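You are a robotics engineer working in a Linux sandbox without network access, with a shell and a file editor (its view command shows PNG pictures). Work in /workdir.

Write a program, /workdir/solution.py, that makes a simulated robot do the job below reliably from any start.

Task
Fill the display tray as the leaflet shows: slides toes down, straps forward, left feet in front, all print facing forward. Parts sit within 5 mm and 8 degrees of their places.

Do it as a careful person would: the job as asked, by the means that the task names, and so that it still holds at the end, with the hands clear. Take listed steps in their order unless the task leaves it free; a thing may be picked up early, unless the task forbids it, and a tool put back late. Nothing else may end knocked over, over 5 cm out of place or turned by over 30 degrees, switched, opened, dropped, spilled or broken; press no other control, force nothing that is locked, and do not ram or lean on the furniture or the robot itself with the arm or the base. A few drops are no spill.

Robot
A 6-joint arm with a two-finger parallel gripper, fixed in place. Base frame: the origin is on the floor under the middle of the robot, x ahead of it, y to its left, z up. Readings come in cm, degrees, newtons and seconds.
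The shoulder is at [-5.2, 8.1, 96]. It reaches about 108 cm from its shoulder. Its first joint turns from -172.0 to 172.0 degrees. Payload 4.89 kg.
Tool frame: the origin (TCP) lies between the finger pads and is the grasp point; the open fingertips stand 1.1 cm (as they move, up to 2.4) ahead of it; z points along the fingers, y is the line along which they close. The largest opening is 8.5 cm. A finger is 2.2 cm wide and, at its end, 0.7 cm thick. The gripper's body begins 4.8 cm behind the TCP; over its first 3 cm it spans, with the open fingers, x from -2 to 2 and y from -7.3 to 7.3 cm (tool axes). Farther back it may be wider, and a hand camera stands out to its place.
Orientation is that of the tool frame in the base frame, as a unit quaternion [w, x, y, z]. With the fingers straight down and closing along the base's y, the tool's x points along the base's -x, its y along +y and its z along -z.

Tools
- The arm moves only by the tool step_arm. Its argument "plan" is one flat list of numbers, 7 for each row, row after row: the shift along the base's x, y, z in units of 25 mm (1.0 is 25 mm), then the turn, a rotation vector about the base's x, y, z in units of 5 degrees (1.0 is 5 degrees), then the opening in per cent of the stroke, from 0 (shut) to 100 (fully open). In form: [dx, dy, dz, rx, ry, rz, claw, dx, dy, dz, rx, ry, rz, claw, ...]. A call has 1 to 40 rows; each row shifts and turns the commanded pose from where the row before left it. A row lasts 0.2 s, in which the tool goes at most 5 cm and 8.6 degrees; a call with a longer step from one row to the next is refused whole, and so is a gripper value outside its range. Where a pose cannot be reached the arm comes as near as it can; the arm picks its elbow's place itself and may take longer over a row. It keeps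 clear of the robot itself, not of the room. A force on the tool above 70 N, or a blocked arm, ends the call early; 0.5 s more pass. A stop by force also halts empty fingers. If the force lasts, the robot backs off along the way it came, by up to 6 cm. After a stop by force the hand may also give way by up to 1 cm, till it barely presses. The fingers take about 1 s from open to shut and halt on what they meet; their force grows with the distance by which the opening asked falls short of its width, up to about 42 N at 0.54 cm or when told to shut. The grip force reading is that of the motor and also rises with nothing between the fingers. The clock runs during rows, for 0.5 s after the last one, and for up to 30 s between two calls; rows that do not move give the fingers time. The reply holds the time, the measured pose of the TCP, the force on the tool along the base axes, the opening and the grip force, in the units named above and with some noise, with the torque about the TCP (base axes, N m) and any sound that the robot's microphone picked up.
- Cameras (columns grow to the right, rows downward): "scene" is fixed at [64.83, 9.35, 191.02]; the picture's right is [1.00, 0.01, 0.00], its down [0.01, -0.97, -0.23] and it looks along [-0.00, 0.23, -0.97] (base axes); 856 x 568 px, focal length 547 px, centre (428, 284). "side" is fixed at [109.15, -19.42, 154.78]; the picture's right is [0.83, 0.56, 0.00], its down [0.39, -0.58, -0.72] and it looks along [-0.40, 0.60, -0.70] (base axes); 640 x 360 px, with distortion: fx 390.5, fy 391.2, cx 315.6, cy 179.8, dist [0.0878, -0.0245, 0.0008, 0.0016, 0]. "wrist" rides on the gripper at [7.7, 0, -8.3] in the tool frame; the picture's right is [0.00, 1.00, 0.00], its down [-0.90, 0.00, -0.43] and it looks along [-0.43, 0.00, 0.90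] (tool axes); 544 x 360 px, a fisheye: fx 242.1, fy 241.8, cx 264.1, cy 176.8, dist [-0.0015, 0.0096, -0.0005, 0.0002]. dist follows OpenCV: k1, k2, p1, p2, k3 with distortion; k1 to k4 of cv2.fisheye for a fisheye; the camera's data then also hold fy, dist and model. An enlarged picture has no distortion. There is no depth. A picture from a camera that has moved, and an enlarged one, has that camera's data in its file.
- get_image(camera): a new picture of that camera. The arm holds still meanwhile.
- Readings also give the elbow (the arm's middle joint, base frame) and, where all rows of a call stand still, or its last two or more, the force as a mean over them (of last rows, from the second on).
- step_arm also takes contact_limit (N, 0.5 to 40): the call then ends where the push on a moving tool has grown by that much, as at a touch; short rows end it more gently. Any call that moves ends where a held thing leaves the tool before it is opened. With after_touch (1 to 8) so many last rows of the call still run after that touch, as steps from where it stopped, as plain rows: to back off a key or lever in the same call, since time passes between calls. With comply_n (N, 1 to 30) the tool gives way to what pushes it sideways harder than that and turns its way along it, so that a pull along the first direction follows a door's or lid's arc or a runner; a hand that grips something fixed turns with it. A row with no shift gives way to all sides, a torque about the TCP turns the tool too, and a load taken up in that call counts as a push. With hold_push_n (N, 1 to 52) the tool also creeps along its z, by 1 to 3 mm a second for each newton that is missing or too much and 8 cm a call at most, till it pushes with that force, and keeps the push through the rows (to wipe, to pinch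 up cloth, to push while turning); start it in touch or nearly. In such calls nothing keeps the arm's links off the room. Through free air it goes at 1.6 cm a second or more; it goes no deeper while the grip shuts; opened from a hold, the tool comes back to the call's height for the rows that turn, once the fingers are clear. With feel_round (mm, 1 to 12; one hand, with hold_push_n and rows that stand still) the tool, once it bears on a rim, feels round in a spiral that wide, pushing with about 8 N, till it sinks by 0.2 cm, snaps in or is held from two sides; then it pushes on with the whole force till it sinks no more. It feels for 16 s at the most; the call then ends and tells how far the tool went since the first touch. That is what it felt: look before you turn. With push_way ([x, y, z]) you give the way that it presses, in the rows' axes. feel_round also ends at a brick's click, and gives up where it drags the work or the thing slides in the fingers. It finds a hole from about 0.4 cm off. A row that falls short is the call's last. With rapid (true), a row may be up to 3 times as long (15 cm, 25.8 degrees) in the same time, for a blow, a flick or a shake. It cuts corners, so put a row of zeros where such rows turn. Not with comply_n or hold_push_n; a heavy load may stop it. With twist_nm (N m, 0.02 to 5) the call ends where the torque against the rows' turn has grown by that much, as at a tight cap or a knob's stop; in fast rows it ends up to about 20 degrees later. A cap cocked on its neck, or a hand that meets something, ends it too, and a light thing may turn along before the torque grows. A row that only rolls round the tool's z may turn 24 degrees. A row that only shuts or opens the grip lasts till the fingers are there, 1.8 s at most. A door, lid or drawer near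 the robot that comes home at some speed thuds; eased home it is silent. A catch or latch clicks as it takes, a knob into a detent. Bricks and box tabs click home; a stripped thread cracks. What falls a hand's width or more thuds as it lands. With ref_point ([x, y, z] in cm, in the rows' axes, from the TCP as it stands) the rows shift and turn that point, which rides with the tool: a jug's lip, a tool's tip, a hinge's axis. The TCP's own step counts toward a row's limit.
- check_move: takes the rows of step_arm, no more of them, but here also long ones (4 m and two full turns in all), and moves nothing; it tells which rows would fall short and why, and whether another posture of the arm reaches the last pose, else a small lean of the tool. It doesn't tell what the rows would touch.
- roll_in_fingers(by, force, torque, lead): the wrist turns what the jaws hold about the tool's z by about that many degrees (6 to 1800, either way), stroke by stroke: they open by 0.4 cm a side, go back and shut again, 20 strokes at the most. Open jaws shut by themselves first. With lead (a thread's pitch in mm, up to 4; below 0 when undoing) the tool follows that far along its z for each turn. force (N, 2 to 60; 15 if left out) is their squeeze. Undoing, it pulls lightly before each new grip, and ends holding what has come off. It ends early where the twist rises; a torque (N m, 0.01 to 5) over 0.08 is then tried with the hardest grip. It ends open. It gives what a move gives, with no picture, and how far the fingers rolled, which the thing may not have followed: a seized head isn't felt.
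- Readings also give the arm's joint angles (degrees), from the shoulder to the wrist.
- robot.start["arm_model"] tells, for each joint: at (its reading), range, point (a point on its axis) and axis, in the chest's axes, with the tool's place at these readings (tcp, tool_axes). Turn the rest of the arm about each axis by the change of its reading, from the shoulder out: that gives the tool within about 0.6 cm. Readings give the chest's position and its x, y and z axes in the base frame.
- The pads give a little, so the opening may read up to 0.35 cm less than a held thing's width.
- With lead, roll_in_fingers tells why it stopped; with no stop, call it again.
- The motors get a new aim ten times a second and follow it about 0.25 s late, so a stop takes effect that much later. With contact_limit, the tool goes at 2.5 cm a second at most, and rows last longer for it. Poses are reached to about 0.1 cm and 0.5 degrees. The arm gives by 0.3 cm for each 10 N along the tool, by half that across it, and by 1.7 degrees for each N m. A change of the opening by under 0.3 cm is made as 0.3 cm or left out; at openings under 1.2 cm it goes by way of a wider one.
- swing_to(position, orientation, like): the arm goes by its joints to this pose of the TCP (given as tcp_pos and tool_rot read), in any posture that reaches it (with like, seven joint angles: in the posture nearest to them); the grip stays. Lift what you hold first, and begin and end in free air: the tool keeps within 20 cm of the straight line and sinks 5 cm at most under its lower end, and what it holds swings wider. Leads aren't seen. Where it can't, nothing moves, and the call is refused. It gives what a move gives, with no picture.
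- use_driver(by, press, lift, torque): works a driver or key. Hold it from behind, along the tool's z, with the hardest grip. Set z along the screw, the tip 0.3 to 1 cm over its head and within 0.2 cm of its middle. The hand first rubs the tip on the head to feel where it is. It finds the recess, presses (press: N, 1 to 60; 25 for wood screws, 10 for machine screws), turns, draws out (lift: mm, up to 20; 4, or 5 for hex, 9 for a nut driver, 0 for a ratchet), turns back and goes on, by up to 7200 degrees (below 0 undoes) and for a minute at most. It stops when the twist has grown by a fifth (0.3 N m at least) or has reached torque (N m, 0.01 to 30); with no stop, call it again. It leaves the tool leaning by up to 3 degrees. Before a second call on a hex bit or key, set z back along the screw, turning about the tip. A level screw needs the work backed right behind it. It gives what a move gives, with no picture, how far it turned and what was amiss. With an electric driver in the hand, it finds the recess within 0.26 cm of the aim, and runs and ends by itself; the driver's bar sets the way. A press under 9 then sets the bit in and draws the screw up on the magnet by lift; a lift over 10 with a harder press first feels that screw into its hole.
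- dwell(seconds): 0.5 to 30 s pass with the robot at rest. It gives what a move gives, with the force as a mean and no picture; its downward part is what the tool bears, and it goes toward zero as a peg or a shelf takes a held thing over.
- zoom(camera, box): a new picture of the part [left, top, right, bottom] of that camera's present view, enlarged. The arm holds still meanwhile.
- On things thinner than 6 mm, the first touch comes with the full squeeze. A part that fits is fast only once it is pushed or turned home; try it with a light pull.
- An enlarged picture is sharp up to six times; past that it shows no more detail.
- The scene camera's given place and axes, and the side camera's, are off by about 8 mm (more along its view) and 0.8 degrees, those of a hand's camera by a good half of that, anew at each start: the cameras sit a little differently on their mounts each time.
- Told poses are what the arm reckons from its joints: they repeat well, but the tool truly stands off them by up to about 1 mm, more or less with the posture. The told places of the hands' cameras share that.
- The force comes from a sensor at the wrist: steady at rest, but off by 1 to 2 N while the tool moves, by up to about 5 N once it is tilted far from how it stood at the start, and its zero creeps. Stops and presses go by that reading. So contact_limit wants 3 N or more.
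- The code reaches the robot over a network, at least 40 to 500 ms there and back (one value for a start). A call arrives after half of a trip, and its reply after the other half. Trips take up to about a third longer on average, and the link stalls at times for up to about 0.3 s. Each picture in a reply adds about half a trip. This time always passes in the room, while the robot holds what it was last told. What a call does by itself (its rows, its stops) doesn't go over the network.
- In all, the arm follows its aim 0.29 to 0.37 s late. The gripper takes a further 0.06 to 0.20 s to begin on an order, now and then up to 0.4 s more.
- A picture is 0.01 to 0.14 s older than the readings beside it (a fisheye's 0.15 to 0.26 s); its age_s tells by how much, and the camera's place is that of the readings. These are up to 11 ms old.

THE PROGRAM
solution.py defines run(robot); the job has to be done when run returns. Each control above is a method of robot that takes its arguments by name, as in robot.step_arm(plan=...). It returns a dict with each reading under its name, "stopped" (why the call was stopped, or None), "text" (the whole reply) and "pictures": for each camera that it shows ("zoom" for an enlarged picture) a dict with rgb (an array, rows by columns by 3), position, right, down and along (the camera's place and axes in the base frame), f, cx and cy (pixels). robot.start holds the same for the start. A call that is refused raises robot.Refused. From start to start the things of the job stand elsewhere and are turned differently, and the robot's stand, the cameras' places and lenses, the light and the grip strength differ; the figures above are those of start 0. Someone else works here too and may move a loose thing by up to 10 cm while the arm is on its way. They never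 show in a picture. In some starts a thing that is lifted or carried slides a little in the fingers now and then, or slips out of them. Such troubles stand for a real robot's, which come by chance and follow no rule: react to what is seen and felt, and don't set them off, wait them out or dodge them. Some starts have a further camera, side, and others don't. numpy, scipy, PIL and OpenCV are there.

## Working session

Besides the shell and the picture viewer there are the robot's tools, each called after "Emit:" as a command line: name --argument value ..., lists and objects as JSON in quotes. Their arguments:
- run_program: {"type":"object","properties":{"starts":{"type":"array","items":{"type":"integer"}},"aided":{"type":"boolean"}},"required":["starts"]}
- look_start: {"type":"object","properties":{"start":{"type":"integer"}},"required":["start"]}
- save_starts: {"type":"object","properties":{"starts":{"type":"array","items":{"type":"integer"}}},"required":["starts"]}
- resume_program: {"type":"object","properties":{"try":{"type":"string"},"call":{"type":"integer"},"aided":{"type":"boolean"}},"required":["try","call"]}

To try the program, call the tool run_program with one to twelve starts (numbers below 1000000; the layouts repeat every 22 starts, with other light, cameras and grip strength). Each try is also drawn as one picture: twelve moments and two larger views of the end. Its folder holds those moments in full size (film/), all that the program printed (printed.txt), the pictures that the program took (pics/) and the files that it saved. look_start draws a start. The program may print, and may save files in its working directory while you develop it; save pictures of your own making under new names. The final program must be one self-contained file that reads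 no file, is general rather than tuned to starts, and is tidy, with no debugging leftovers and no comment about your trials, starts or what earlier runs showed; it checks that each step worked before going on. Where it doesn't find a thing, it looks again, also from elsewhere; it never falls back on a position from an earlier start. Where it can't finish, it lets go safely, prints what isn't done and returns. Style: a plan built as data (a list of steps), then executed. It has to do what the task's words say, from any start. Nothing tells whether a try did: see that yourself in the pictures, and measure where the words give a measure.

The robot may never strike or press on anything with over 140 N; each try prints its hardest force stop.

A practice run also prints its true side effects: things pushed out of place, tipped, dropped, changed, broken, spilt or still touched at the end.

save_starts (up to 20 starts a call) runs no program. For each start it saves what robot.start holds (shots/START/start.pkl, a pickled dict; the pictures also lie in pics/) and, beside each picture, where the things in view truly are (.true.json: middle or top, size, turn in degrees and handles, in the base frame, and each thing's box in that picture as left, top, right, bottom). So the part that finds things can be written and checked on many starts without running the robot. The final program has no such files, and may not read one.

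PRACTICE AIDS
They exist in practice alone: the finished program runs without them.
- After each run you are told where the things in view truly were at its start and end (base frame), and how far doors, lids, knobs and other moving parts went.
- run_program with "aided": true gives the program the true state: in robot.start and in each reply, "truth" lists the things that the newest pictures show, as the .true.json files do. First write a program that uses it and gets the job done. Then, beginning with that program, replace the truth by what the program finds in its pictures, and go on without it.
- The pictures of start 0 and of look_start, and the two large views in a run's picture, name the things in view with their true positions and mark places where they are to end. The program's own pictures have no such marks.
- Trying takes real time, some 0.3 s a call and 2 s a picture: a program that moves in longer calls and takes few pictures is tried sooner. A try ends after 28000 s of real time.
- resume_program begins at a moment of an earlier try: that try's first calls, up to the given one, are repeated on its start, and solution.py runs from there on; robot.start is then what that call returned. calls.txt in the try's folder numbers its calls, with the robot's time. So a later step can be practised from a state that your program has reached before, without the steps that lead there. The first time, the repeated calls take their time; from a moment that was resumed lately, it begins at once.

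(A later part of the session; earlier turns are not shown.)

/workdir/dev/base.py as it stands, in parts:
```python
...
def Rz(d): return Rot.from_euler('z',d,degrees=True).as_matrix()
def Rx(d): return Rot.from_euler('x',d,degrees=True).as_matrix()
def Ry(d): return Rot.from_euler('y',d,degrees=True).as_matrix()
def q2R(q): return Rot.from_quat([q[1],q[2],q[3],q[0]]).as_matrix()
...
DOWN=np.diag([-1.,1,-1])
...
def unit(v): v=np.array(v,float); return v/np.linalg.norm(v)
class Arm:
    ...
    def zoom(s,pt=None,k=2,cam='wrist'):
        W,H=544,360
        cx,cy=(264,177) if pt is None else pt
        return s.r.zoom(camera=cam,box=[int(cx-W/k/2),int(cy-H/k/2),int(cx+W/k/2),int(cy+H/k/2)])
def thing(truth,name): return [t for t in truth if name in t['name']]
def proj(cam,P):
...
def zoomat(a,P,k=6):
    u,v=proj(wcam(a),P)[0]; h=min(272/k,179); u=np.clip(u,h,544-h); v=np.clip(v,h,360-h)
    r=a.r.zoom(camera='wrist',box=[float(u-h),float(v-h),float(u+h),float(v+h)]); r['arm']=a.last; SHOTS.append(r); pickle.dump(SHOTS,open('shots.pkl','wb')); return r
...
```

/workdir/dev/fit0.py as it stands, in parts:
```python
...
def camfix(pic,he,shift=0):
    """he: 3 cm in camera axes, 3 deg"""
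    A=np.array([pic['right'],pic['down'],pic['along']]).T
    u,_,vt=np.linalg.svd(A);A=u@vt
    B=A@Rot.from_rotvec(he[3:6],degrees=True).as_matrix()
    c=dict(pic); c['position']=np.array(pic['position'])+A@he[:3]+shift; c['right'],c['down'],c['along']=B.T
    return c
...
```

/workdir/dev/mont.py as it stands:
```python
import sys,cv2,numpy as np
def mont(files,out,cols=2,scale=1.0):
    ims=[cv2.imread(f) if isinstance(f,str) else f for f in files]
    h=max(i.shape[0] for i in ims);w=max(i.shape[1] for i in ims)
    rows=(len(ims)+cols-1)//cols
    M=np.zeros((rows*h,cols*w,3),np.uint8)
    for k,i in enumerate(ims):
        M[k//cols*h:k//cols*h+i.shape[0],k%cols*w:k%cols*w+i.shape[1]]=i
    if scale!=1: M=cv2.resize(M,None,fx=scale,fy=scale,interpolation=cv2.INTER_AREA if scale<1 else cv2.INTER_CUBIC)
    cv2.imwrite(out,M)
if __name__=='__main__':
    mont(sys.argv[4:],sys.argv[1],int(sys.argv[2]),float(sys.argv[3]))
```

View /workdir/v/a.png

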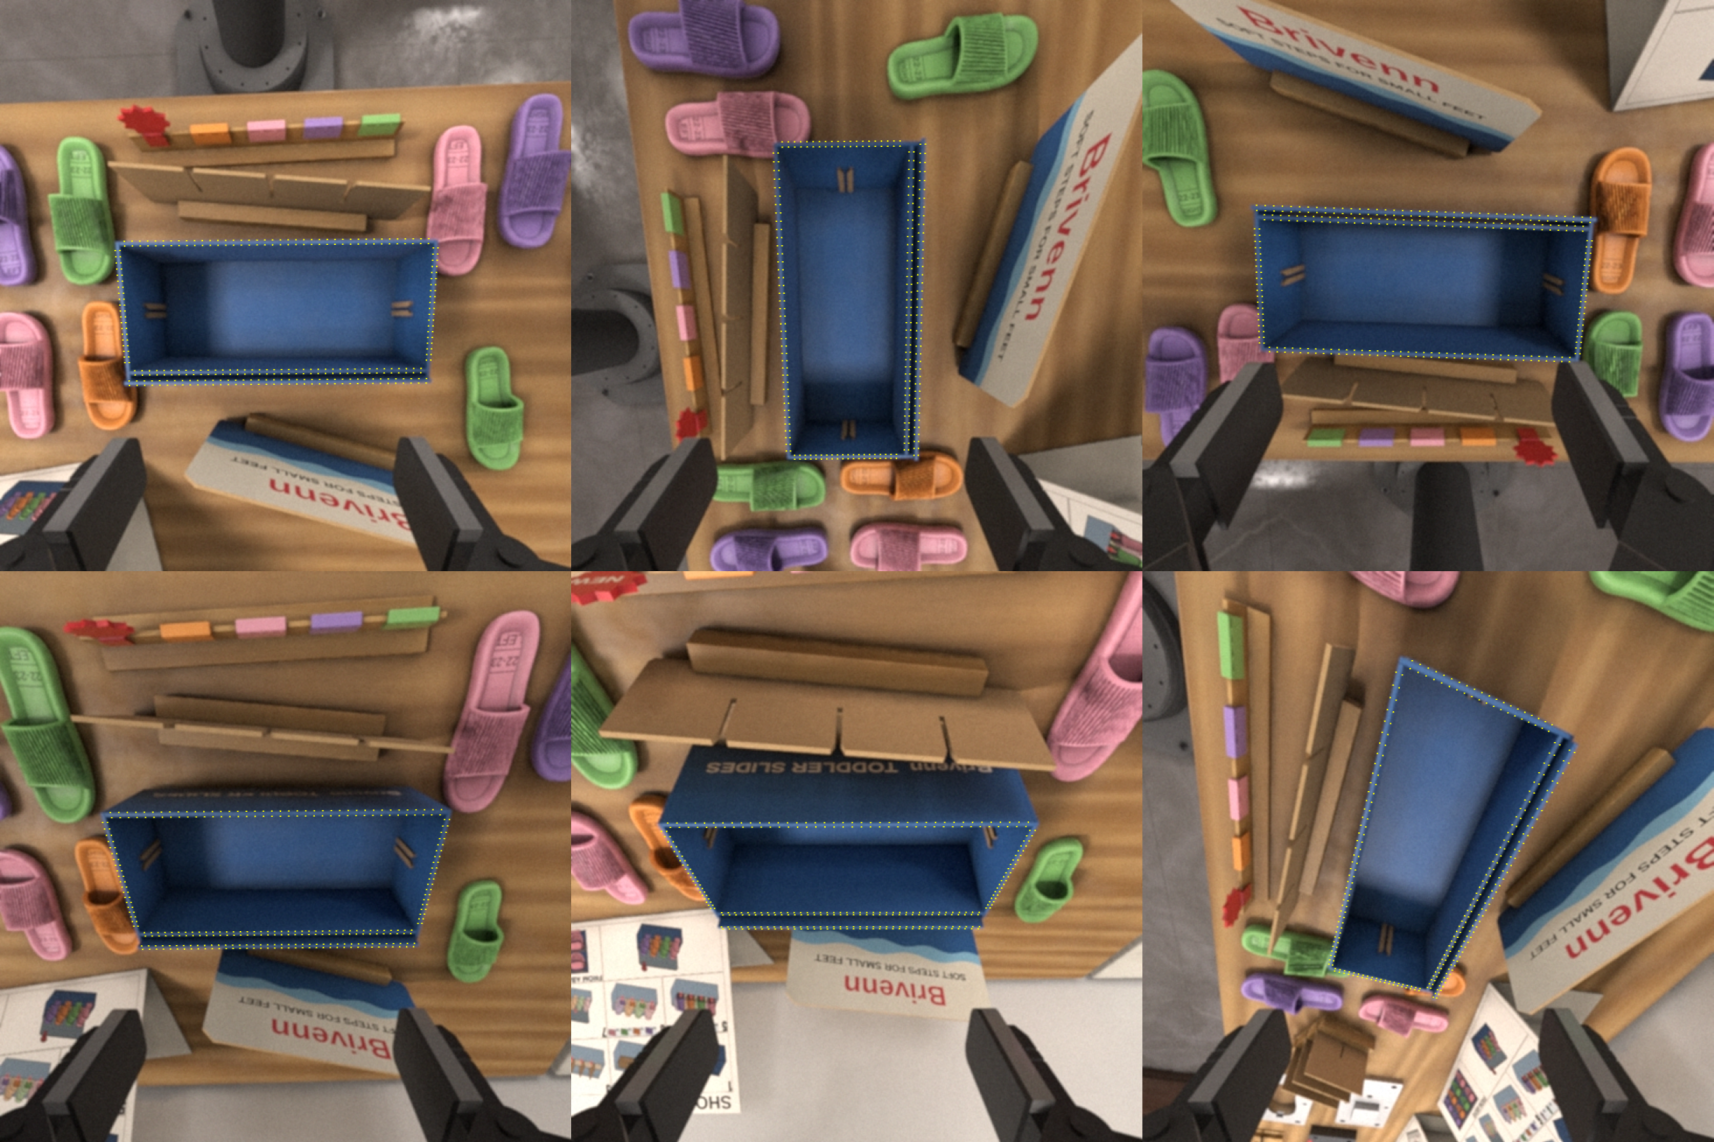

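```bash
cd /workdir/dev; cat >> fit0.py <<'EOF'
import glob
np.set_printoptions(suppress=True,linewidth=200)
def load(run,n):
    f=glob.glob(f'/workdir/runs/{run:03d}_*/pics/{n:03d}_*.json')[0]
    c={k:(np.array(v) if isinstance(v,list) else v) for k,v in json.load(open(f)).items()}; c['rgb']=cv2.imread(f[:-4]+'png')[...,::-1]; return c
def ortho(cam,o,ex,ey,xr,yr,res,grid=1,gain=1.):
    xs=np.arange(xr[0],xr[1],res)+res/2;ys=np.arange(yr[1],yr[0],-res)-res/2
    X,Y=np.meshgrid(xs,ys);P=np.array(o)+X.reshape(-1,1)*ex+Y.reshape(-1,1)*ey
    uv=(proj(cam,P)-.5).reshape(*X.shape,2).astype(np.float32)
    im=cv2.remap(np.ascontiguousarray(cam['rgb'][...,::-1]),uv[...,0],uv[...,1],cv2.INTER_CUBIC)
    im=cv2.convertScaleAbs(im,alpha=gain)
    if grid:
        for x in np.arange(np.ceil(xr[0]/grid)*grid,xr[1],grid):
            i=int((x-xr[0])/res); cv2.putText(im,f'{x:g}',(i-6,im.shape[0]-4),0,.38,(0,255,255),1)
            for y in np.arange(np.ceil(yr[0]/grid)*grid,yr[1],grid):
                j=int((yr[1]-y)/res); cv2.drawMarker(im,(i,j),(0,255,255),cv2.MARKER_CROSS,3)
        for y in np.arange(np.ceil(yr[0]/grid)*grid,yr[1],grid):
            j=int((yr[1]-y)/res); cv2.putText(im,f'{y:g}',(2,j+4),0,.38,(0,255,255),1)
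    return im
def stack(ims,out='/workdir/v/a.png',W=1700):
    rows=[];cur=[]
    for i in ims:
        if cur and sum(c.shape[1]+4 for c in cur)+i.shape[1]>W: rows.append(cur);cur=[]
        cur.append(i)
    rows.append(cur); M=np.zeros((sum(max(c.shape[0] for c in r)+4 for r in rows),max(sum(c.shape[1]+4 for c in r) for r in rows),3),np.uint8);y=0
    for r in rows:
        x=0
        for c in r: M[y:y+c.shape[0],x:x+c.shape[1]]=c;x+=c.shape[1]+4
        y+=max(c.shape[0] for c in r)+4
    cv2.imwrite(out,M)
EOF
cat > t2.py <<'EOF'
from fit0 import *
he=np.load('he5.npy'); L=lambda r,n:camfix(load(r,n),he)
V=Rz(-46.55); o=np.array([47.686,54.472,74]);X,Y,Z=V.T
ims=[ortho(L(4,10),o+10.1*Z,X,Y,(-15,-10),(-7,7),.02,.5,1.5),ortho(L(4,14),o+10.1*Z,X,Y,(10,15),(-7,7),.02,.5,1.5),ortho(L(4,17),o+13.3*X,Y,Z,(-7,7),(-1,13),.02,1,2)]
V=Rz(-51.0); o=np.array([39.9,46.5,74]);X,Y,Z=V.T
ims+=[ortho(L(6,77),o-.15*Y,X,Z,(-15,15),(-1,11),.03),]
V=Rz(18.0); o=np.array([76.3,18.4,74]);X,Y,Z=V.T
ims+=[ortho(L(4,34),o-.15*Y,X,Z,(-7,7),(-1,11),.03),]
V=Rz(-44.0); o=np.array([39.4,37.8,74]);X,Y,Z=V.T
ims+=[ortho(L(4,28),o-.33*Y,X,Z,(-4,10),(-1,10),.02)]
o=np.array([27.6,49.3,74])
ims+=[ortho(L(6,104),o-1.8*X,-Y,Z,(-2,2),(0,6),.01,.5)]
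stack(ims)
EOF
python3 t2.py
```

```text
(no output)
```

View /workdir/v/a.png

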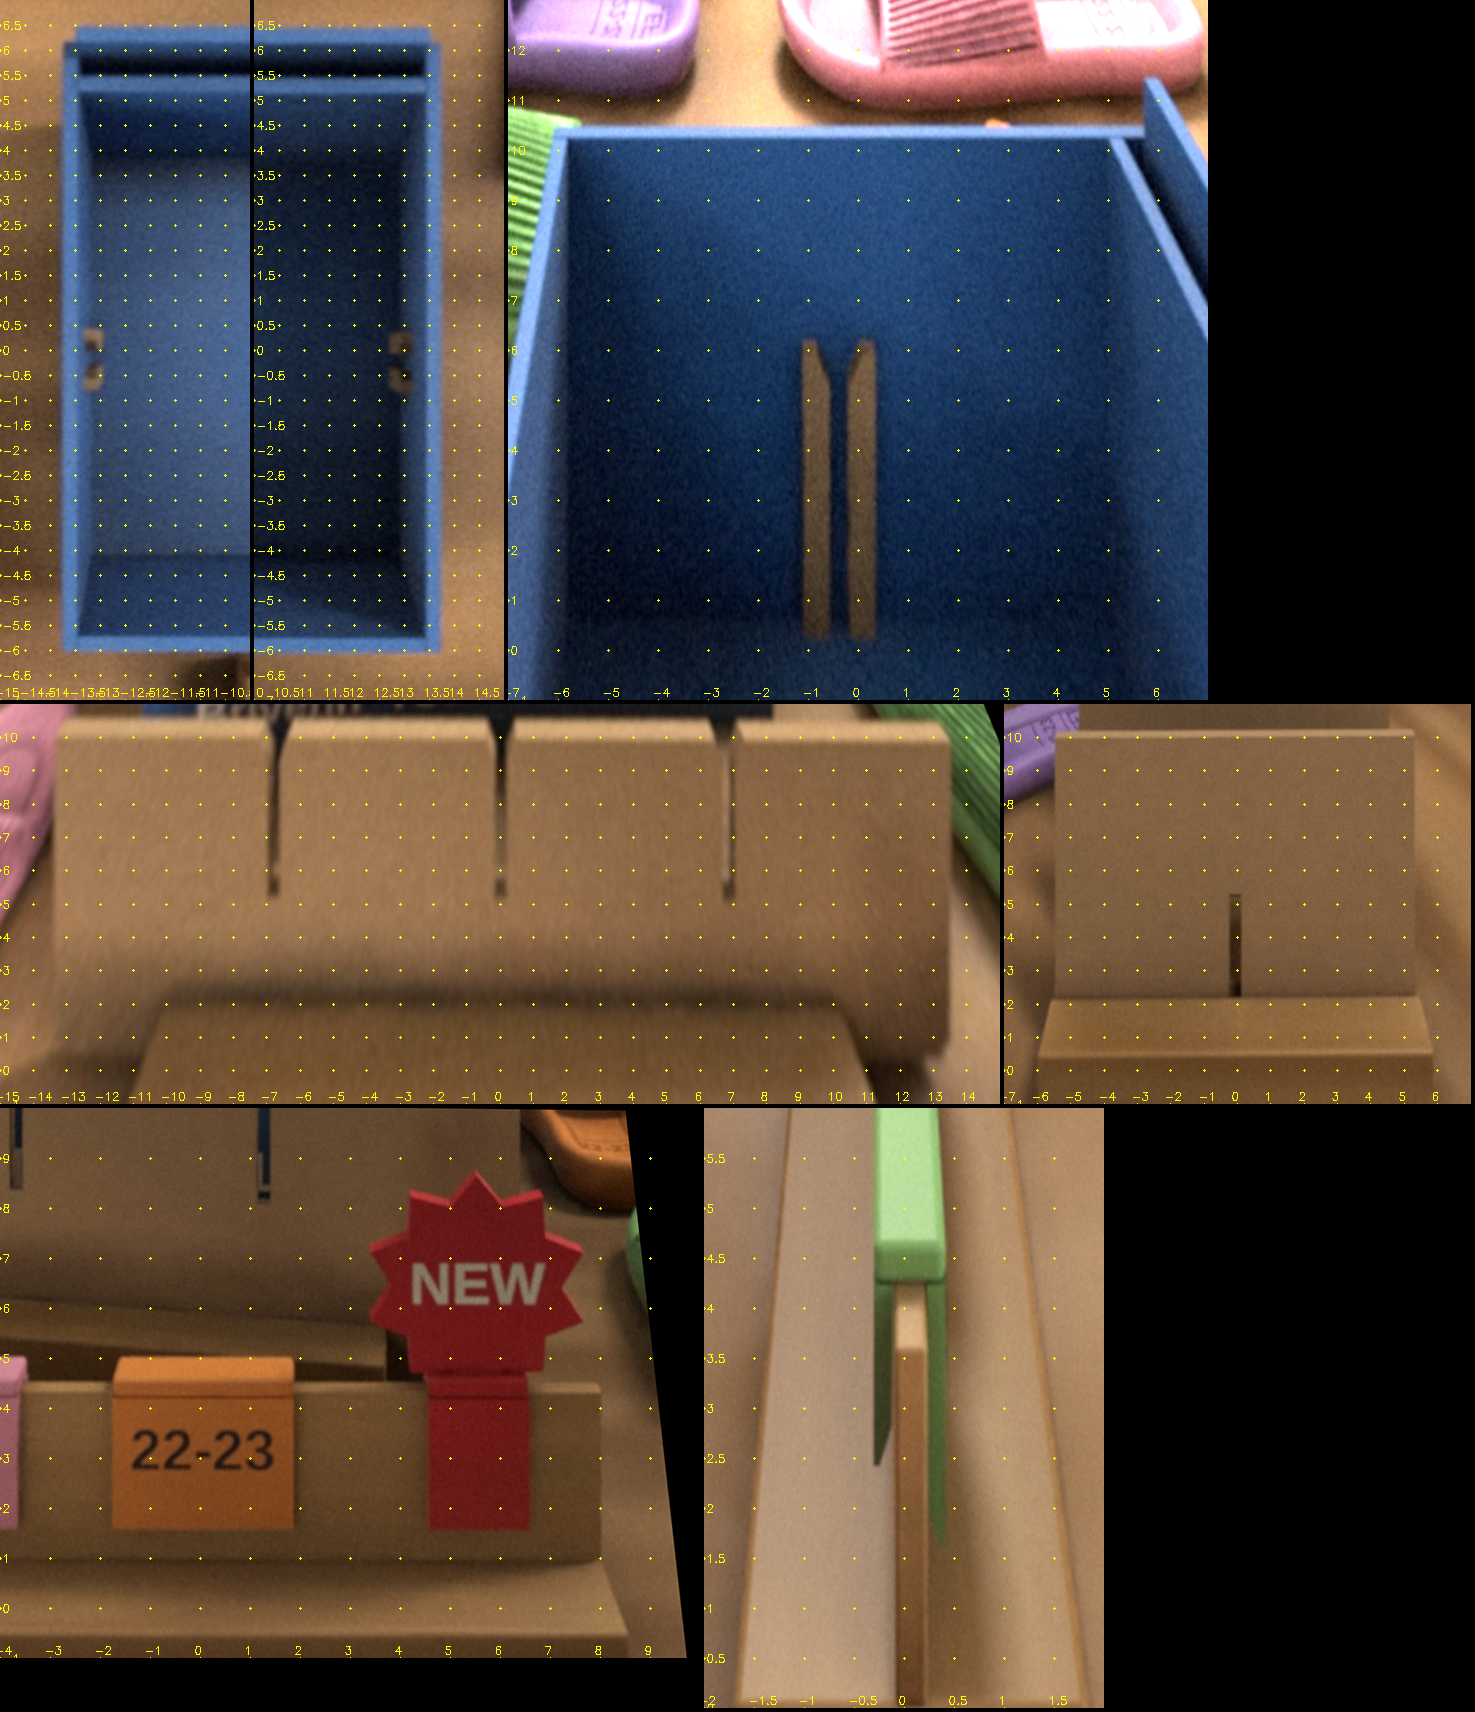

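```bash
cd /workdir/dev; cat > t2.py <<'EOF'
from fit0 import *
he=np.load('he5.npy'); L=lambda r,n:camfix(load(r,n),he)
V=Rz(-47); o=np.array([18.6,64.5,74]);X,Y,Z=V.T
ims=[ortho(L(6,109),o+1.4*Z,X,Y,(-4,4),(-8.5,8.5),.025,1,1.2),ortho(L(6,118),o,-Y,Z,(-9,9),(-3,7),.025,1,1.2),ortho(L(6,113),o-0.5*Y,X,Z,(-4,4),(-3,7),.025,1,1.2)]
# header: fit by hand
from scipy.optimize import least_squares
ims+=[cv2.resize(load(4,21)['rgb'][...,::-1],None,fx=1.5,fy=1.5,interpolation=cv2.INTER_CUBIC),cv2.resize(load(6,70)['rgb'][...,::-1],None,fx=1.5,fy=1.5,interpolation=cv2.INTER_CUBIC)]
stack(ims)
EOF
python3 t2.py
```

```text
(no output)
```

View /workdir/v/a.png

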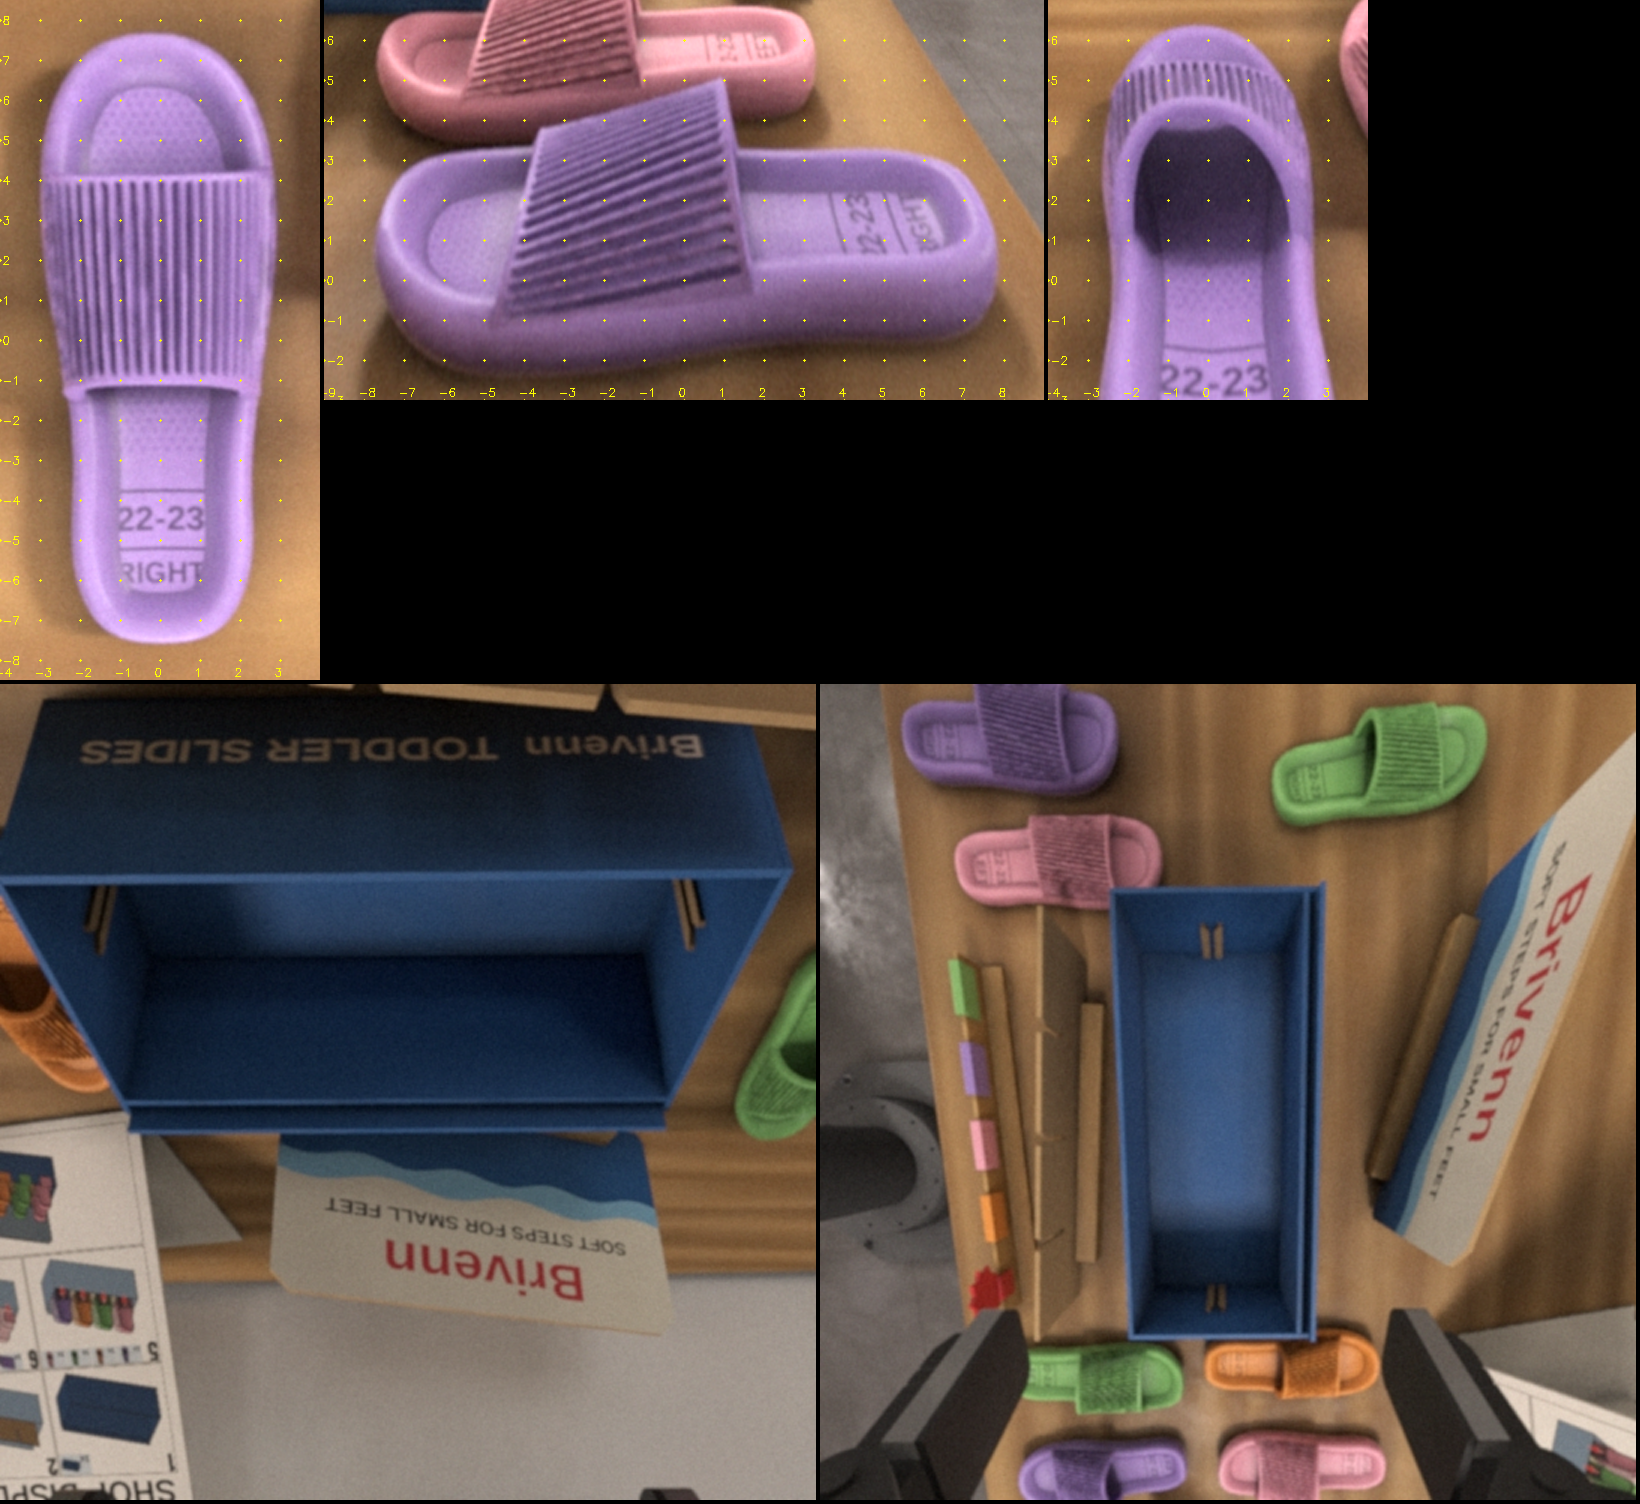

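```bash
cd /workdir/dev; cat >> fit0.py <<'EOF'
def ray(c,uv): return unit(c['right']*(uv[0]-c['cx'])/c['f']+c['down']*(uv[1]-c['cy'])/c['f']+c['along'])
def tri(obs):
    A=np.zeros((3,3));b=np.zeros(3)
    for c,uv in obs:
        d=ray(c,uv);M=np.eye(3)-np.outer(d,d);A+=M;b+=M@c['position']
    return np.linalg.solve(A,b)
EOF
cat > t2.py <<'EOF'
from fit0 import *
he=np.load('he5.npy'); L=lambda r,n:camfix(load(r,n),he)
a,b=L(4,21),L(6,70)
A=tri([(a,(290/1.5,(1293-684)/1.5)),(b,((1472-820)/1.5,(1250-684)/1.5))]);print(A)
d=ray(a,(660/1.5,(1334-684)/1.5));B=a['position']+d*(A[2]-a['position'][2])/d[2];print(B,np.linalg.norm(A-B))
yaw=np.degrees(np.arctan2(*(A-B)[[1,0]]));o=(A+B)/2;o[2]=74;print(o,yaw)
X,Y,Z=Rz(yaw).T
stack([ortho(L(*k),o,X,Z,(-15,15),(-1,19),.036) for k in [(4,21),(6,87),(6,80),(6,72)]])
EOF
python3 t2.py
```

```text
[61.06767644 58.76162649 91.1109511 ]
[50.03583723 79.94628925 91.1109511 ] 23.884962057841125
[55.55175684 69.35395787 74.        ] -62.49191060440641
```

View /workdir/v/a.png

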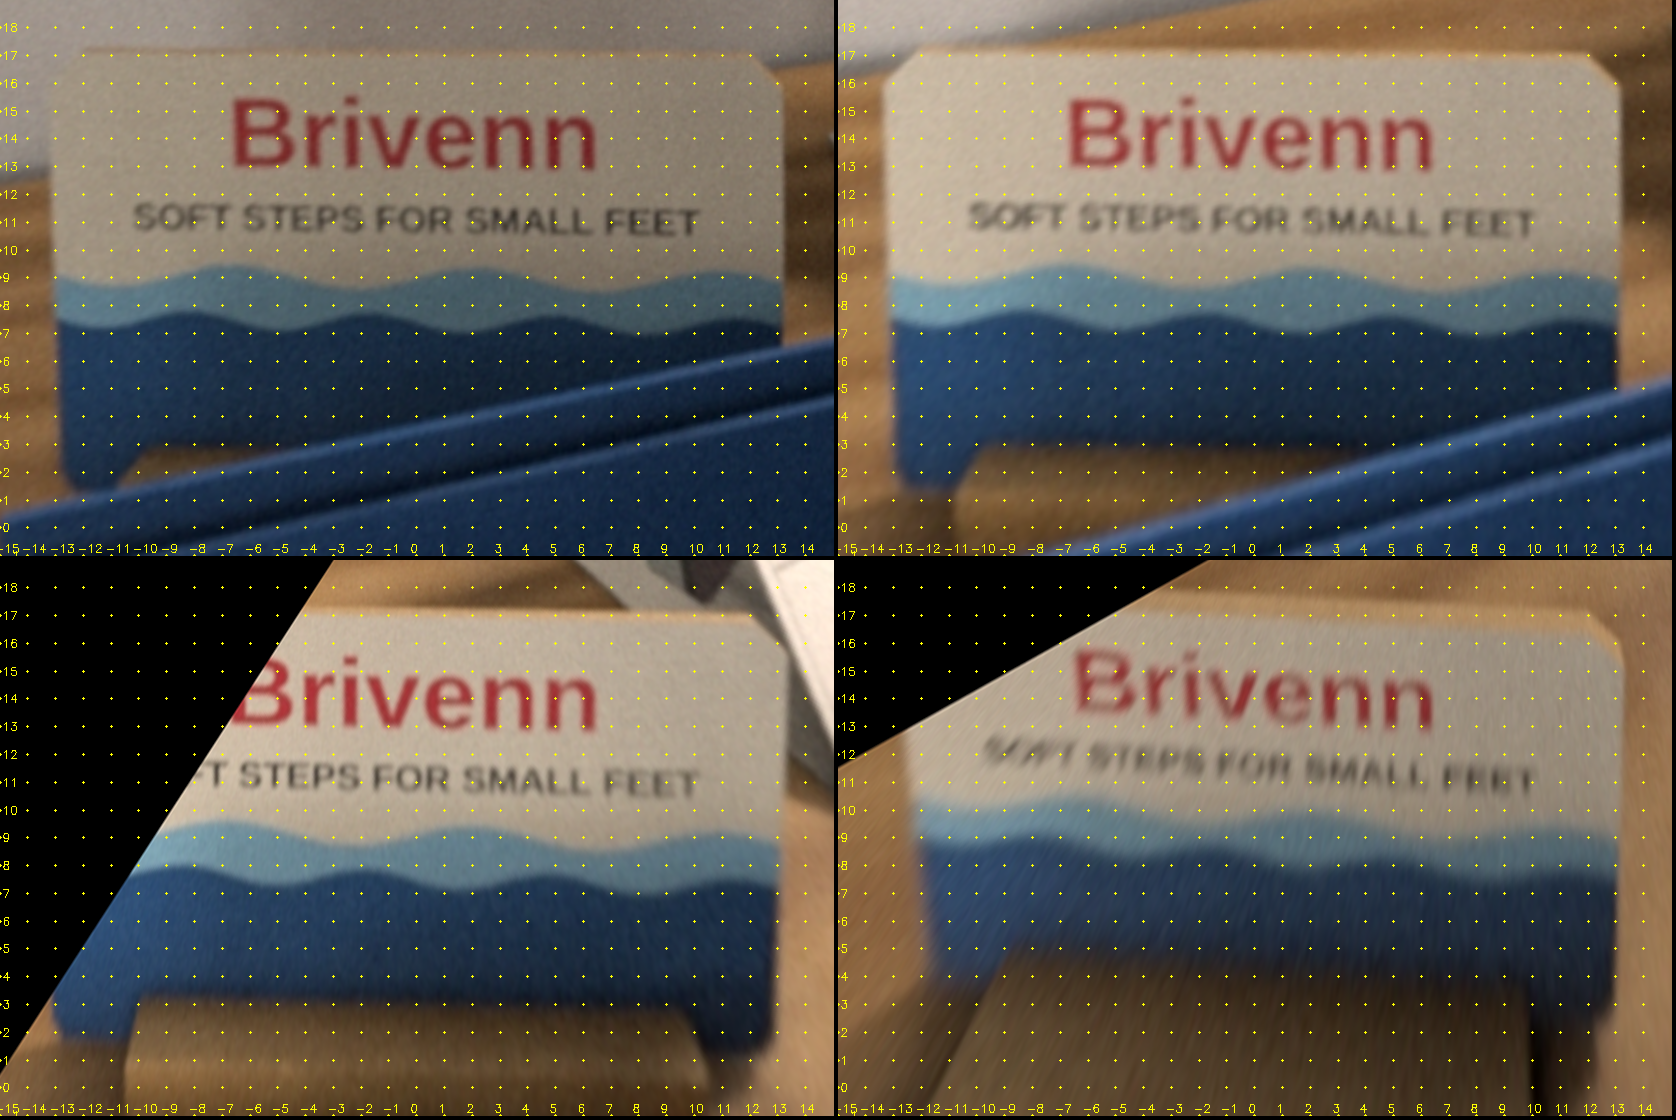

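```bash
cd /workdir/dev; cat > t3.py <<'EOF'
from fit0 import *
import collections
acc=collections.defaultdict(list)
for s in range(20):
  d=pickle.load(open(f'/workdir/shots/{s}/start.pkl','rb'))
  T=json.load(open(f'/workdir/shots/{s}/pics/000_scene.true.json'))['things']
  c=d['pictures']['scene']; im=gaussian_filter(c['rgb'].astype(float),(1,1,0))
  def col(P):
    uv=proj(c,P).astype(int); uv=np.clip(uv,0,[855,567]); return np.median(im[uv[:,1],uv[:,0]],0)
  tr=thing(T,'tray')[0]; g=np.array([[x,y,-5.6] for x in np.arange(-45,45,1) for y in np.arange(-15,15,1)])
  wood=col(g@Rz(-45).T+tr['centre'])
  f=lambda v: np.array([np.log((v[0]+4)/(v[1]+4)),np.log((v[2]+4)/(v[1]+4)),np.log(v.sum())])
  acc['wood'].append(f(wood))
  for t in T:
    if 'slide' in t['name']: P=np.array([[x,y,-1] for x in(-1,0,1) for y in np.arange(-5,5)])
    elif 'tray' in t['name']: P=np.array([[x,y,0] for x in np.arange(-10,10) for y in np.arange(-3,3)])
    else: continue
    acc[t['name'].split()[0]].append(f(col(P@Rz(t['yaw']).T+t['centre']))-f(wood))
for k,v in acc.items(): print(k,np.round(np.percentile(v,[5,50,95],axis=0).T,2).tolist())
EOF
python3 t3.py
```

```text
wood [[0.2, 0.24, 0.3], [-0.35, -0.27, -0.22], [5.38, 5.55, 5.77]]
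display [[-0.69, -0.64, -0.57], [0.61, 0.66, 0.68], [-0.36, -0.19, -0.07]]
pink [[0.14, 0.18, 0.21], [0.3, 0.36, 0.38], [0.21, 0.35, 0.5]]
green [[-0.61, -0.58, -0.42], [-0.31, -0.27, -0.23], [-0.25, -0.01, 0.14]]
orange [[0.23, 0.26, 0.3], [-0.45, -0.39, -0.33], [-0.02, 0.1, 0.22]]
purple [[-0.08, -0.03, 0.0], [0.58, 0.67, 0.7], [0.04, 0.16, 0.35]]
```

```bash
cd /workdir/dev; cat >> base.py <<'EOF'
ZZ=np.array([0,0,1.])
def ik(p,R):
    z=R[:,2]; W=np.array(p)-24.21*z-[6,0,96]
    q1=np.arctan2(W[1],W[0])-np.arcsin(min(1,13.4/np.hypot(*W[:2])))
    e=np.array([np.cos(q1),np.sin(q1),0]);n=np.cross(ZZ,e)
    q5=np.arccos(z@n); z4=np.cross(z,n)/np.sin(q5); P=W-10*z4
    rho,h=P@e,P[2]; D=np.hypot(rho,h)
    q3=np.arccos(np.clip((D*D-42.5**2-39.2**2)/(2*42.5*39.2),-1,1))
    q2=np.arctan2(rho,h)-np.arctan2(39.2*np.sin(q3),42.5+39.2*np.cos(q3))
    th=np.arctan2(-z4[2],z4@e)
    q6=np.arctan2(np.cross(-z4,R[:,0])@z,-z4@R[:,0])
    return np.degrees([q1,q2,q3,q2+q3-th,q5,q6]),81.7-D
def fkR(q):
    return Rz(q[0])@Ry(q[1]+q[2]-q[3])@Rx(90-q[4])@DOWN@Rz(q[5])
EOF
cat > t4.py <<'EOF'
from fit0 import *
from mont import mont
S=pickle.load(open('/workdir/runs/006_start5/shots.pkl','rb'))
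for s in S[5:8]+S[17:20]:
    a=s['arm'];q,m=ik(a['tcp_pos'],q2R(a['tool_rot']));print(np.round(q,1),a['joint angles'],np.abs(fkR(q)-q2R(a['tool_rot'])).max().round(4))
ims=[]
for s in range(20):
  d=pickle.load(open(f'/workdir/shots/{s}/start.pkl','rb'))
  T=json.load(open(f'/workdir/shots/{s}/pics/000_scene.true.json'))['things']
  c=d['pictures']['scene']; im=c['rgb'].astype(float); tr=thing(T,'tray')[0]
  l=np.log(im+4); a=l[...,0]-l[...,1]; b=l[...,2]-l[...,1]
  white=(abs(a-.07)<.12)&(abs(b+.12)<.14); blue=(b-a>.35)
  pw=np.array([[x,0,z] for x in np.arange(-12.5,13,1) for z in (10,12.3,16,16.5)]);pb=np.array([[x,0,z] for x in np.arange(-12.5,13,1) for z in (6,8.3)])
  po=np.array([[x,0,z] for x in (-14,14) for z in np.arange(9,16,.5)]+[[x,0,18] for x in np.arange(-12,12)])
  best=(-1e9,)
  sm=lambda m,P:map_coordinates(m,proj(c,P).T[::-1]-.5,order=1)
  W,B=white.astype(float),blue.astype(float)
  for yaw in np.arange(-75,-15,2):
    R=Rz(yaw);g=np.array([[u,v,-5.6] for u in np.arange(-8,8,.7) for v in np.arange(7,22,.5)])@Rz(-45).T+tr['centre']
    f=lambda m,P:sm(m,(g[:,None]+P@R.T).reshape(-1,3)).reshape(len(g),-1).mean(1)
    sc=f(W,pw)+f(B,pb)-.5*f(W,po);k=sc.argmax()
    if sc[k]>best[0]:best=(sc[k],g[k],yaw)
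  _,o,yaw=best
  def need(o,yaw,z):
    out=[]
    for lat in (0,30,60):
      for t in range(0,40):
        ok=max(ik(o+Rz(yaw)@[x,0,z],Rz(yaw)@Ry(-lat*sg)@Rx(t)@DOWN)[1] for x in (-11,-5,0,5,11) for sg in(1,-1) if lat or x==0)>.3
        if ok:break
      out.append(t)
    return out
  oc=np.array(tr['centre'])+Rz(tr['yaw'])@[0,5.6,-5.6]
  print(s,round(best[0],2),np.round(Rz(45)@o,1),yaw+45,np.round(Rz(45)@(o-tr['centre']),1)[:2],'pick',need(o,yaw,16),'put',need(oc,tr['yaw'],25),'star',need(oc+Rz(tr['yaw'])@[10,0,0],tr['yaw'],26)[0])
EOF
python3 t4.py
```

```text
[ 50.9  24.5  76.5 104.4 104.4  77.6] [50.9, 24.5, 0.0, 76.4, 104.2, 104.4, 77.6] 0.0
[ 31.4  19.4  83.2 104.8  75.9 -81.3] [31.4, 19.4, 0.0, 83.2, 104.9, 75.9, -81.2] 0.0
[42.5 -5.8 94.4 88.2 90.1 -2.3] [42.4, -5.9, 0.0, 94.4, 88.2, 90.1, -2.3] 0.0
[ 80.4  22.7 124.4 180.4 113.   30.7] [80.4, 22.7, 0.0, 124.4, 180.7, 112.9, 30.5] 0.0
[ 83.6  30.2  93.  125.5 119.6  84.9] [83.6, 30.2, 0.0, 93.1, 125.7, 119.6, 84.8] 0.0
[ 83.6  54.   48.2  74.  118.9 138. ] [83.6, 53.9, 0.0, 48.4, 74.2, 118.9, 137.9] 0.0
0 1.56 [ 4.1 95.3 74. ] -16 [-2.4 17. ] pick [2, 0, 0] put [0, 0, 0] star 0
1 1.8 [-0.2 91.8 74. ] -12 [-0.3 13.5] pick [0, 0, 0] put [0, 0, 0] star 0
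2 1.71 [-19.7  91.4  74. ] -6 [-5.9 12. ] pick [1, 0, 0] put [0, 0, 0] star 0
3 1.57 [-9.4 91.4 74. ] 2 [-4.5 10. ] pick [0, 0, 0] put [0, 0, 0] star 0
4 1.55 [-22.4  92.8  74. ] -6 [-8. 13.] pick [5, 0, 0] put [0, 0, 0] star 0
5 1.84 [-10.   89.8  74. ] -18 [-5.2 17.5] pick [0, 0, 0] put [0, 0, 0] star 0
6 1.88 [-11.2 104.6  74. ] 8 [-1.7 14. ] pick [27, 26, 27] put [12, 4, 0] star 8
7 1.29 [ -3.4 102.8  74. ] 4 [-3.8 12. ] pick [20, 19, 18] put [10, 7, 4] star 10
8 1.81 [-12.6  89.7  74. ] -10 [ 1.8 15. ] pick [0, 0, 0] put [0, 0, 0] star 0
9 1.6 [-2.9 92.3 74. ] 0 [-4.5 12.5] pick [0, 0, 0] put [0, 0, 0] star 0
10 1.76 [-17.9  89.9  74. ] 2 [-3.1  8. ] pick [0, 0, 0] put [0, 0, 0] star 0
11 1.72 [-4.2 95.6 74. ] -22 [-1.  18.5] pick [4, 0, 0] put [0, 0, 0] star 0
12 1.46 [-22.4  87.2  74. ] -2 [-8. 10.] pick [0, 0, 0] put [0, 0, 0] star 0
13 1.79 [-2.2 94.3 74. ] 2 [-1.7 14. ] pick [0, 0, 0] put [0, 0, 0] star 0
14 1.8 [-4.8 96.3 74. ] -10 [-0.3  9.5] pick [5, 0, 0] put [2, 0, 0] star 2
15 1.65 [ -5.8 100.4  74. ] 10 [-8.  10.5] pick [15, 13, 14] put [8, 5, 2] star 10
16 1.7 [-5.9 91.1 74. ] -6 [-7.3 15. ] pick [0, 0, 0] put [0, 0, 0] star 0
17 1.76 [-22.8  86.7  74. ] -12 [-7.3 12. ] pick [0, 0, 0] put [0, 0, 0] star 0
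18 1.77 [-6.9 88.9 74. ] -6 [-2.4 12.5] pick [0, 0, 0] put [0, 0, 0] star 0
19 1.71 [-8.8 91.3 74. ] 6 [-3.1 12. ] pick [0, 0, 0] put [0, 0, 0] star 0
```

```bash
cd /workdir; cat > dev/arm2.py <<'EOF'
def tip(w): return 1.1+np.sqrt(5.75**2-(3.7-(8.54-w)/2)**2)-4.4
def pct(w): return float(np.clip(w/8.51*100,0,100))
class Arm2(Arm):
    def note(s,r,tag=''):
        s.last=r; mp=np.array(r['tcp_pos']); mR=q2R(r['tool_rot'])
        ex=[l for l in r['text'].split('\n') if l.split(':')[0] not in('clock','tcp_pos','tool_rot','wrist_force','moment','width','gripper_force','joint angles','elbow','chest position','chest axes','mean force',"joints allow a turn about the tool's z of")]
        print(tag,'t',r['clock'],'z',mp[2],'e',np.round(mp-s.p,2),'F',r.get('mean force',r['wrist_force']),'M',r['moment'],'w',r['width'],r['gripper_force'],r['stopped'] or '',ex)
        if r['stopped'] or np.linalg.norm(mp-s.p)>.6: s.p,s.R=mp,mR
        return r
    def go(s,p=None,R=None,w=None,v=4.,hold=0,tag='go',**kw):
        p=s.p if p is None else np.array(p,float); R=s.R if R is None else R
        if w is not None: s.claw=pct(w)
        qa,_=ik(s.p,s.R); qb,m=ik(p,R)
        if m<0 or abs(qb[5])>175: print('UNREACH',qb,m)
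        ts=np.linspace(0,1,21); ang=sum(Rot.from_matrix(fkR(qa+(qb-qa)*b)@fkR(qa+(qb-qa)*a).T).magnitude() for a,b in zip(ts,ts[1:]))
        n=int(max(1,np.ceil(np.linalg.norm(p-s.p)/v),np.ceil(np.degrees(ang)/7)))
        rows=[];cp,cR=s.p,s.R; small=Rot.from_matrix(R@s.R.T).magnitude()<.2 and abs(qa[5]-qb[5])<90
        for i in range(1,n+1):
            t=i/n; P=s.p+(p-s.p)*t; Q=Rot.from_rotvec(Rot.from_matrix(R@s.R.T).as_rotvec()*t).as_matrix()@s.R if small else fkR(qa+(qb-qa)*t)
            rows.append(list((P-cp)/2.5)+list(Rot.from_matrix(Q@cR.T).as_rotvec(degrees=True)/5)+[s.claw]);cp,cR=P,Q
        rows+=[[0]*6+[s.claw]]*hold
        s.p,s.R=p,R
        for i in range(0,len(rows),40):
            r=s.r.step_arm(plan=[float(x) for row in rows[i:i+40] for x in row],**kw)
        return s.note(r,tag)
    def by(s,d,**kw): return s.go(s.p+d,**kw)
    def grip(s,w): return s.go(w=w,hold=2,tag='grip')
def szoom(a,P,k=5,cam='scene'):
    c=a.r.start['pictures'][cam];H,W=c['rgb'].shape[:2];u,v=proj(c,P)[0];w,h=W/k/2,H/k/2;u=np.clip(u,w,W-w);v=np.clip(v,h,H-h)
    return a.r.zoom(camera=cam,box=[float(x) for x in(u-w,v-h,u+w,v+h)])
def inhand(a,k=1.6,z=4): return zoomat(a,a.p+a.R@[3,0,z],k)
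EOF
cat > dev/e1.py <<'EOF'
def run(robot):
    a=Arm2(robot); T=robot.start['truth']
    o=np.array([47.72,54.55,74]); ty=-46.55; V=Rz(ty)
    a.go([45,35,110],Rz(-45)@DOWN,w=2)
    ld=thing(T,'long')[0]; R=Rz(ld['yaw'])@DOWN; P=np.array(ld['centre'])+Rz(ld['yaw'])@[-3.4,0,4.75-2.5+tip(.3)]
    a.go(P+[0,0,8],R); inhand(a); a.go(P,hold=1); inhand(a); a.grip(0); inhand(a)
    a.by([0,0,13],hold=3,tag='lift'); inhand(a); inhand(a,4,1); szoom(a,a.p-[0,0,6],3.5); szoom(a,a.p-[0,0,6],3,'side')
    P=o+V@[-3.4,-.35,9.8-2.5+tip(.3)]
    a.go(P+[0,0,11],V@DOWN,hold=2); inhand(a)
    for i in range(6): 
        r=a.by([0,0,-2],v=.5,contact_limit=6,tag='down')
        if r['stopped']: break
    inhand(a); a.grip(2); a.by([0,0,15]); inhand(a)
    for k,x in zip((2,1,0),(-6.8,0,6.8)):
        sd=thing(T,'short')[k]; R=Rz(sd['yaw'])@DOWN; P=np.array(sd['centre'])+[0,0,4.75-2+tip(.3)]
        a.go(P+[0,0,14],R,w=2); a.go(P); a.grip(0); a.by([0,0,14],hold=3,tag='lift')
        if k==2: inhand(a,3); szoom(a,a.p-[0,0,6],6); szoom(a,a.p-[0,0,6],6,'side')
        P=o+V@[x,-.35,9.8-2+tip(.3)]
        a.go(P+[0,0,11],V@Rz(90)@DOWN,hold=2); inhand(a)
        r=a.by([0,0,-12],v=.5,contact_limit=6,tag='down')
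        a.grip(2); a.by([0,0,15])
    inhand(a)
    # slide
    sl=thing(T,'purple right')[0]; S=Rz(sl['yaw']); c=np.array(sl['centre'])-[0,0,2.4]
    def hg(al):
        s,k=np.sin(np.radians(al)),np.cos(np.radians(al)); z=np.array([0,s,-k]);x=np.array([0,k,s]); return np.array([x,np.cross(z,x),z]).T
    G=hg(45); g=np.array([0,-4.9,1.15])-G[:,2]*1.2
    a.go(c+S@g+[0,0,20],S@G,w=6.2); a.go(c+S@(g-6*G[:,2])); inhand(a); a.go(c+S@g,v=1,contact_limit=8); inhand(a); a.grip(0); inhand(a)
    a.by([0,0,22],hold=3,tag='lift'); inhand(a); szoom(a,a.p,4,'side')
    S=V@np.array([[-1,0,0],[0,0,-1],[0,-1,0.]]).T; c=o+V@[10.2,2.45+2.4,7.75]
    a.go(c+S@g+[0,0,15],S@G,hold=2); inhand(a); szoom(a,a.p-[0,0,6],4,'side')
    r=a.by([0,0,-16],v=.5,contact_limit=6,tag='down'); inhand(a)
    a.grip(5.6); a.by(-a.R[:,2]*5); r=inhand(a); print(thing(r['truth'],'purple right'),thing(r['truth'],'divider'))
    a.by([0,0,10])
    # clip
    k=thing(T,'pink size')[0]; R=Rz(k['yaw'])@DOWN; P=np.array(k['centre'])+[0,0,1.5-1.2+tip(.7)]
    a.go(P+[0,0,20],R,w=2); a.go(P+[0,0,3]); inhand(a,3); a.go(P); a.grip(0); 
    for i in range(3): a.by([0,0,1],hold=3,tag='lift')
    a.by([0,0,12],hold=3,tag='lift'); inhand(a,4,2)
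    P=o+V@[-10.2,-5.95,10.5-1.2+tip(.7)]
    a.go(P+[0,0,4],V@DOWN,hold=2); inhand(a,4,2)
    for i in range(4):
        r=a.by([0,0,-1.1],v=.3,hold=3,contact_limit=10,tag='down')
    inhand(a,4,2); a.grip(1.5); a.by([0,0,12]); r=inhand(a); print(thing(r['truth'],'pink size'))
EOF
cat dev/base.py dev/arm2.py dev/e1.py > solution.py
```

```text
(no output)
```

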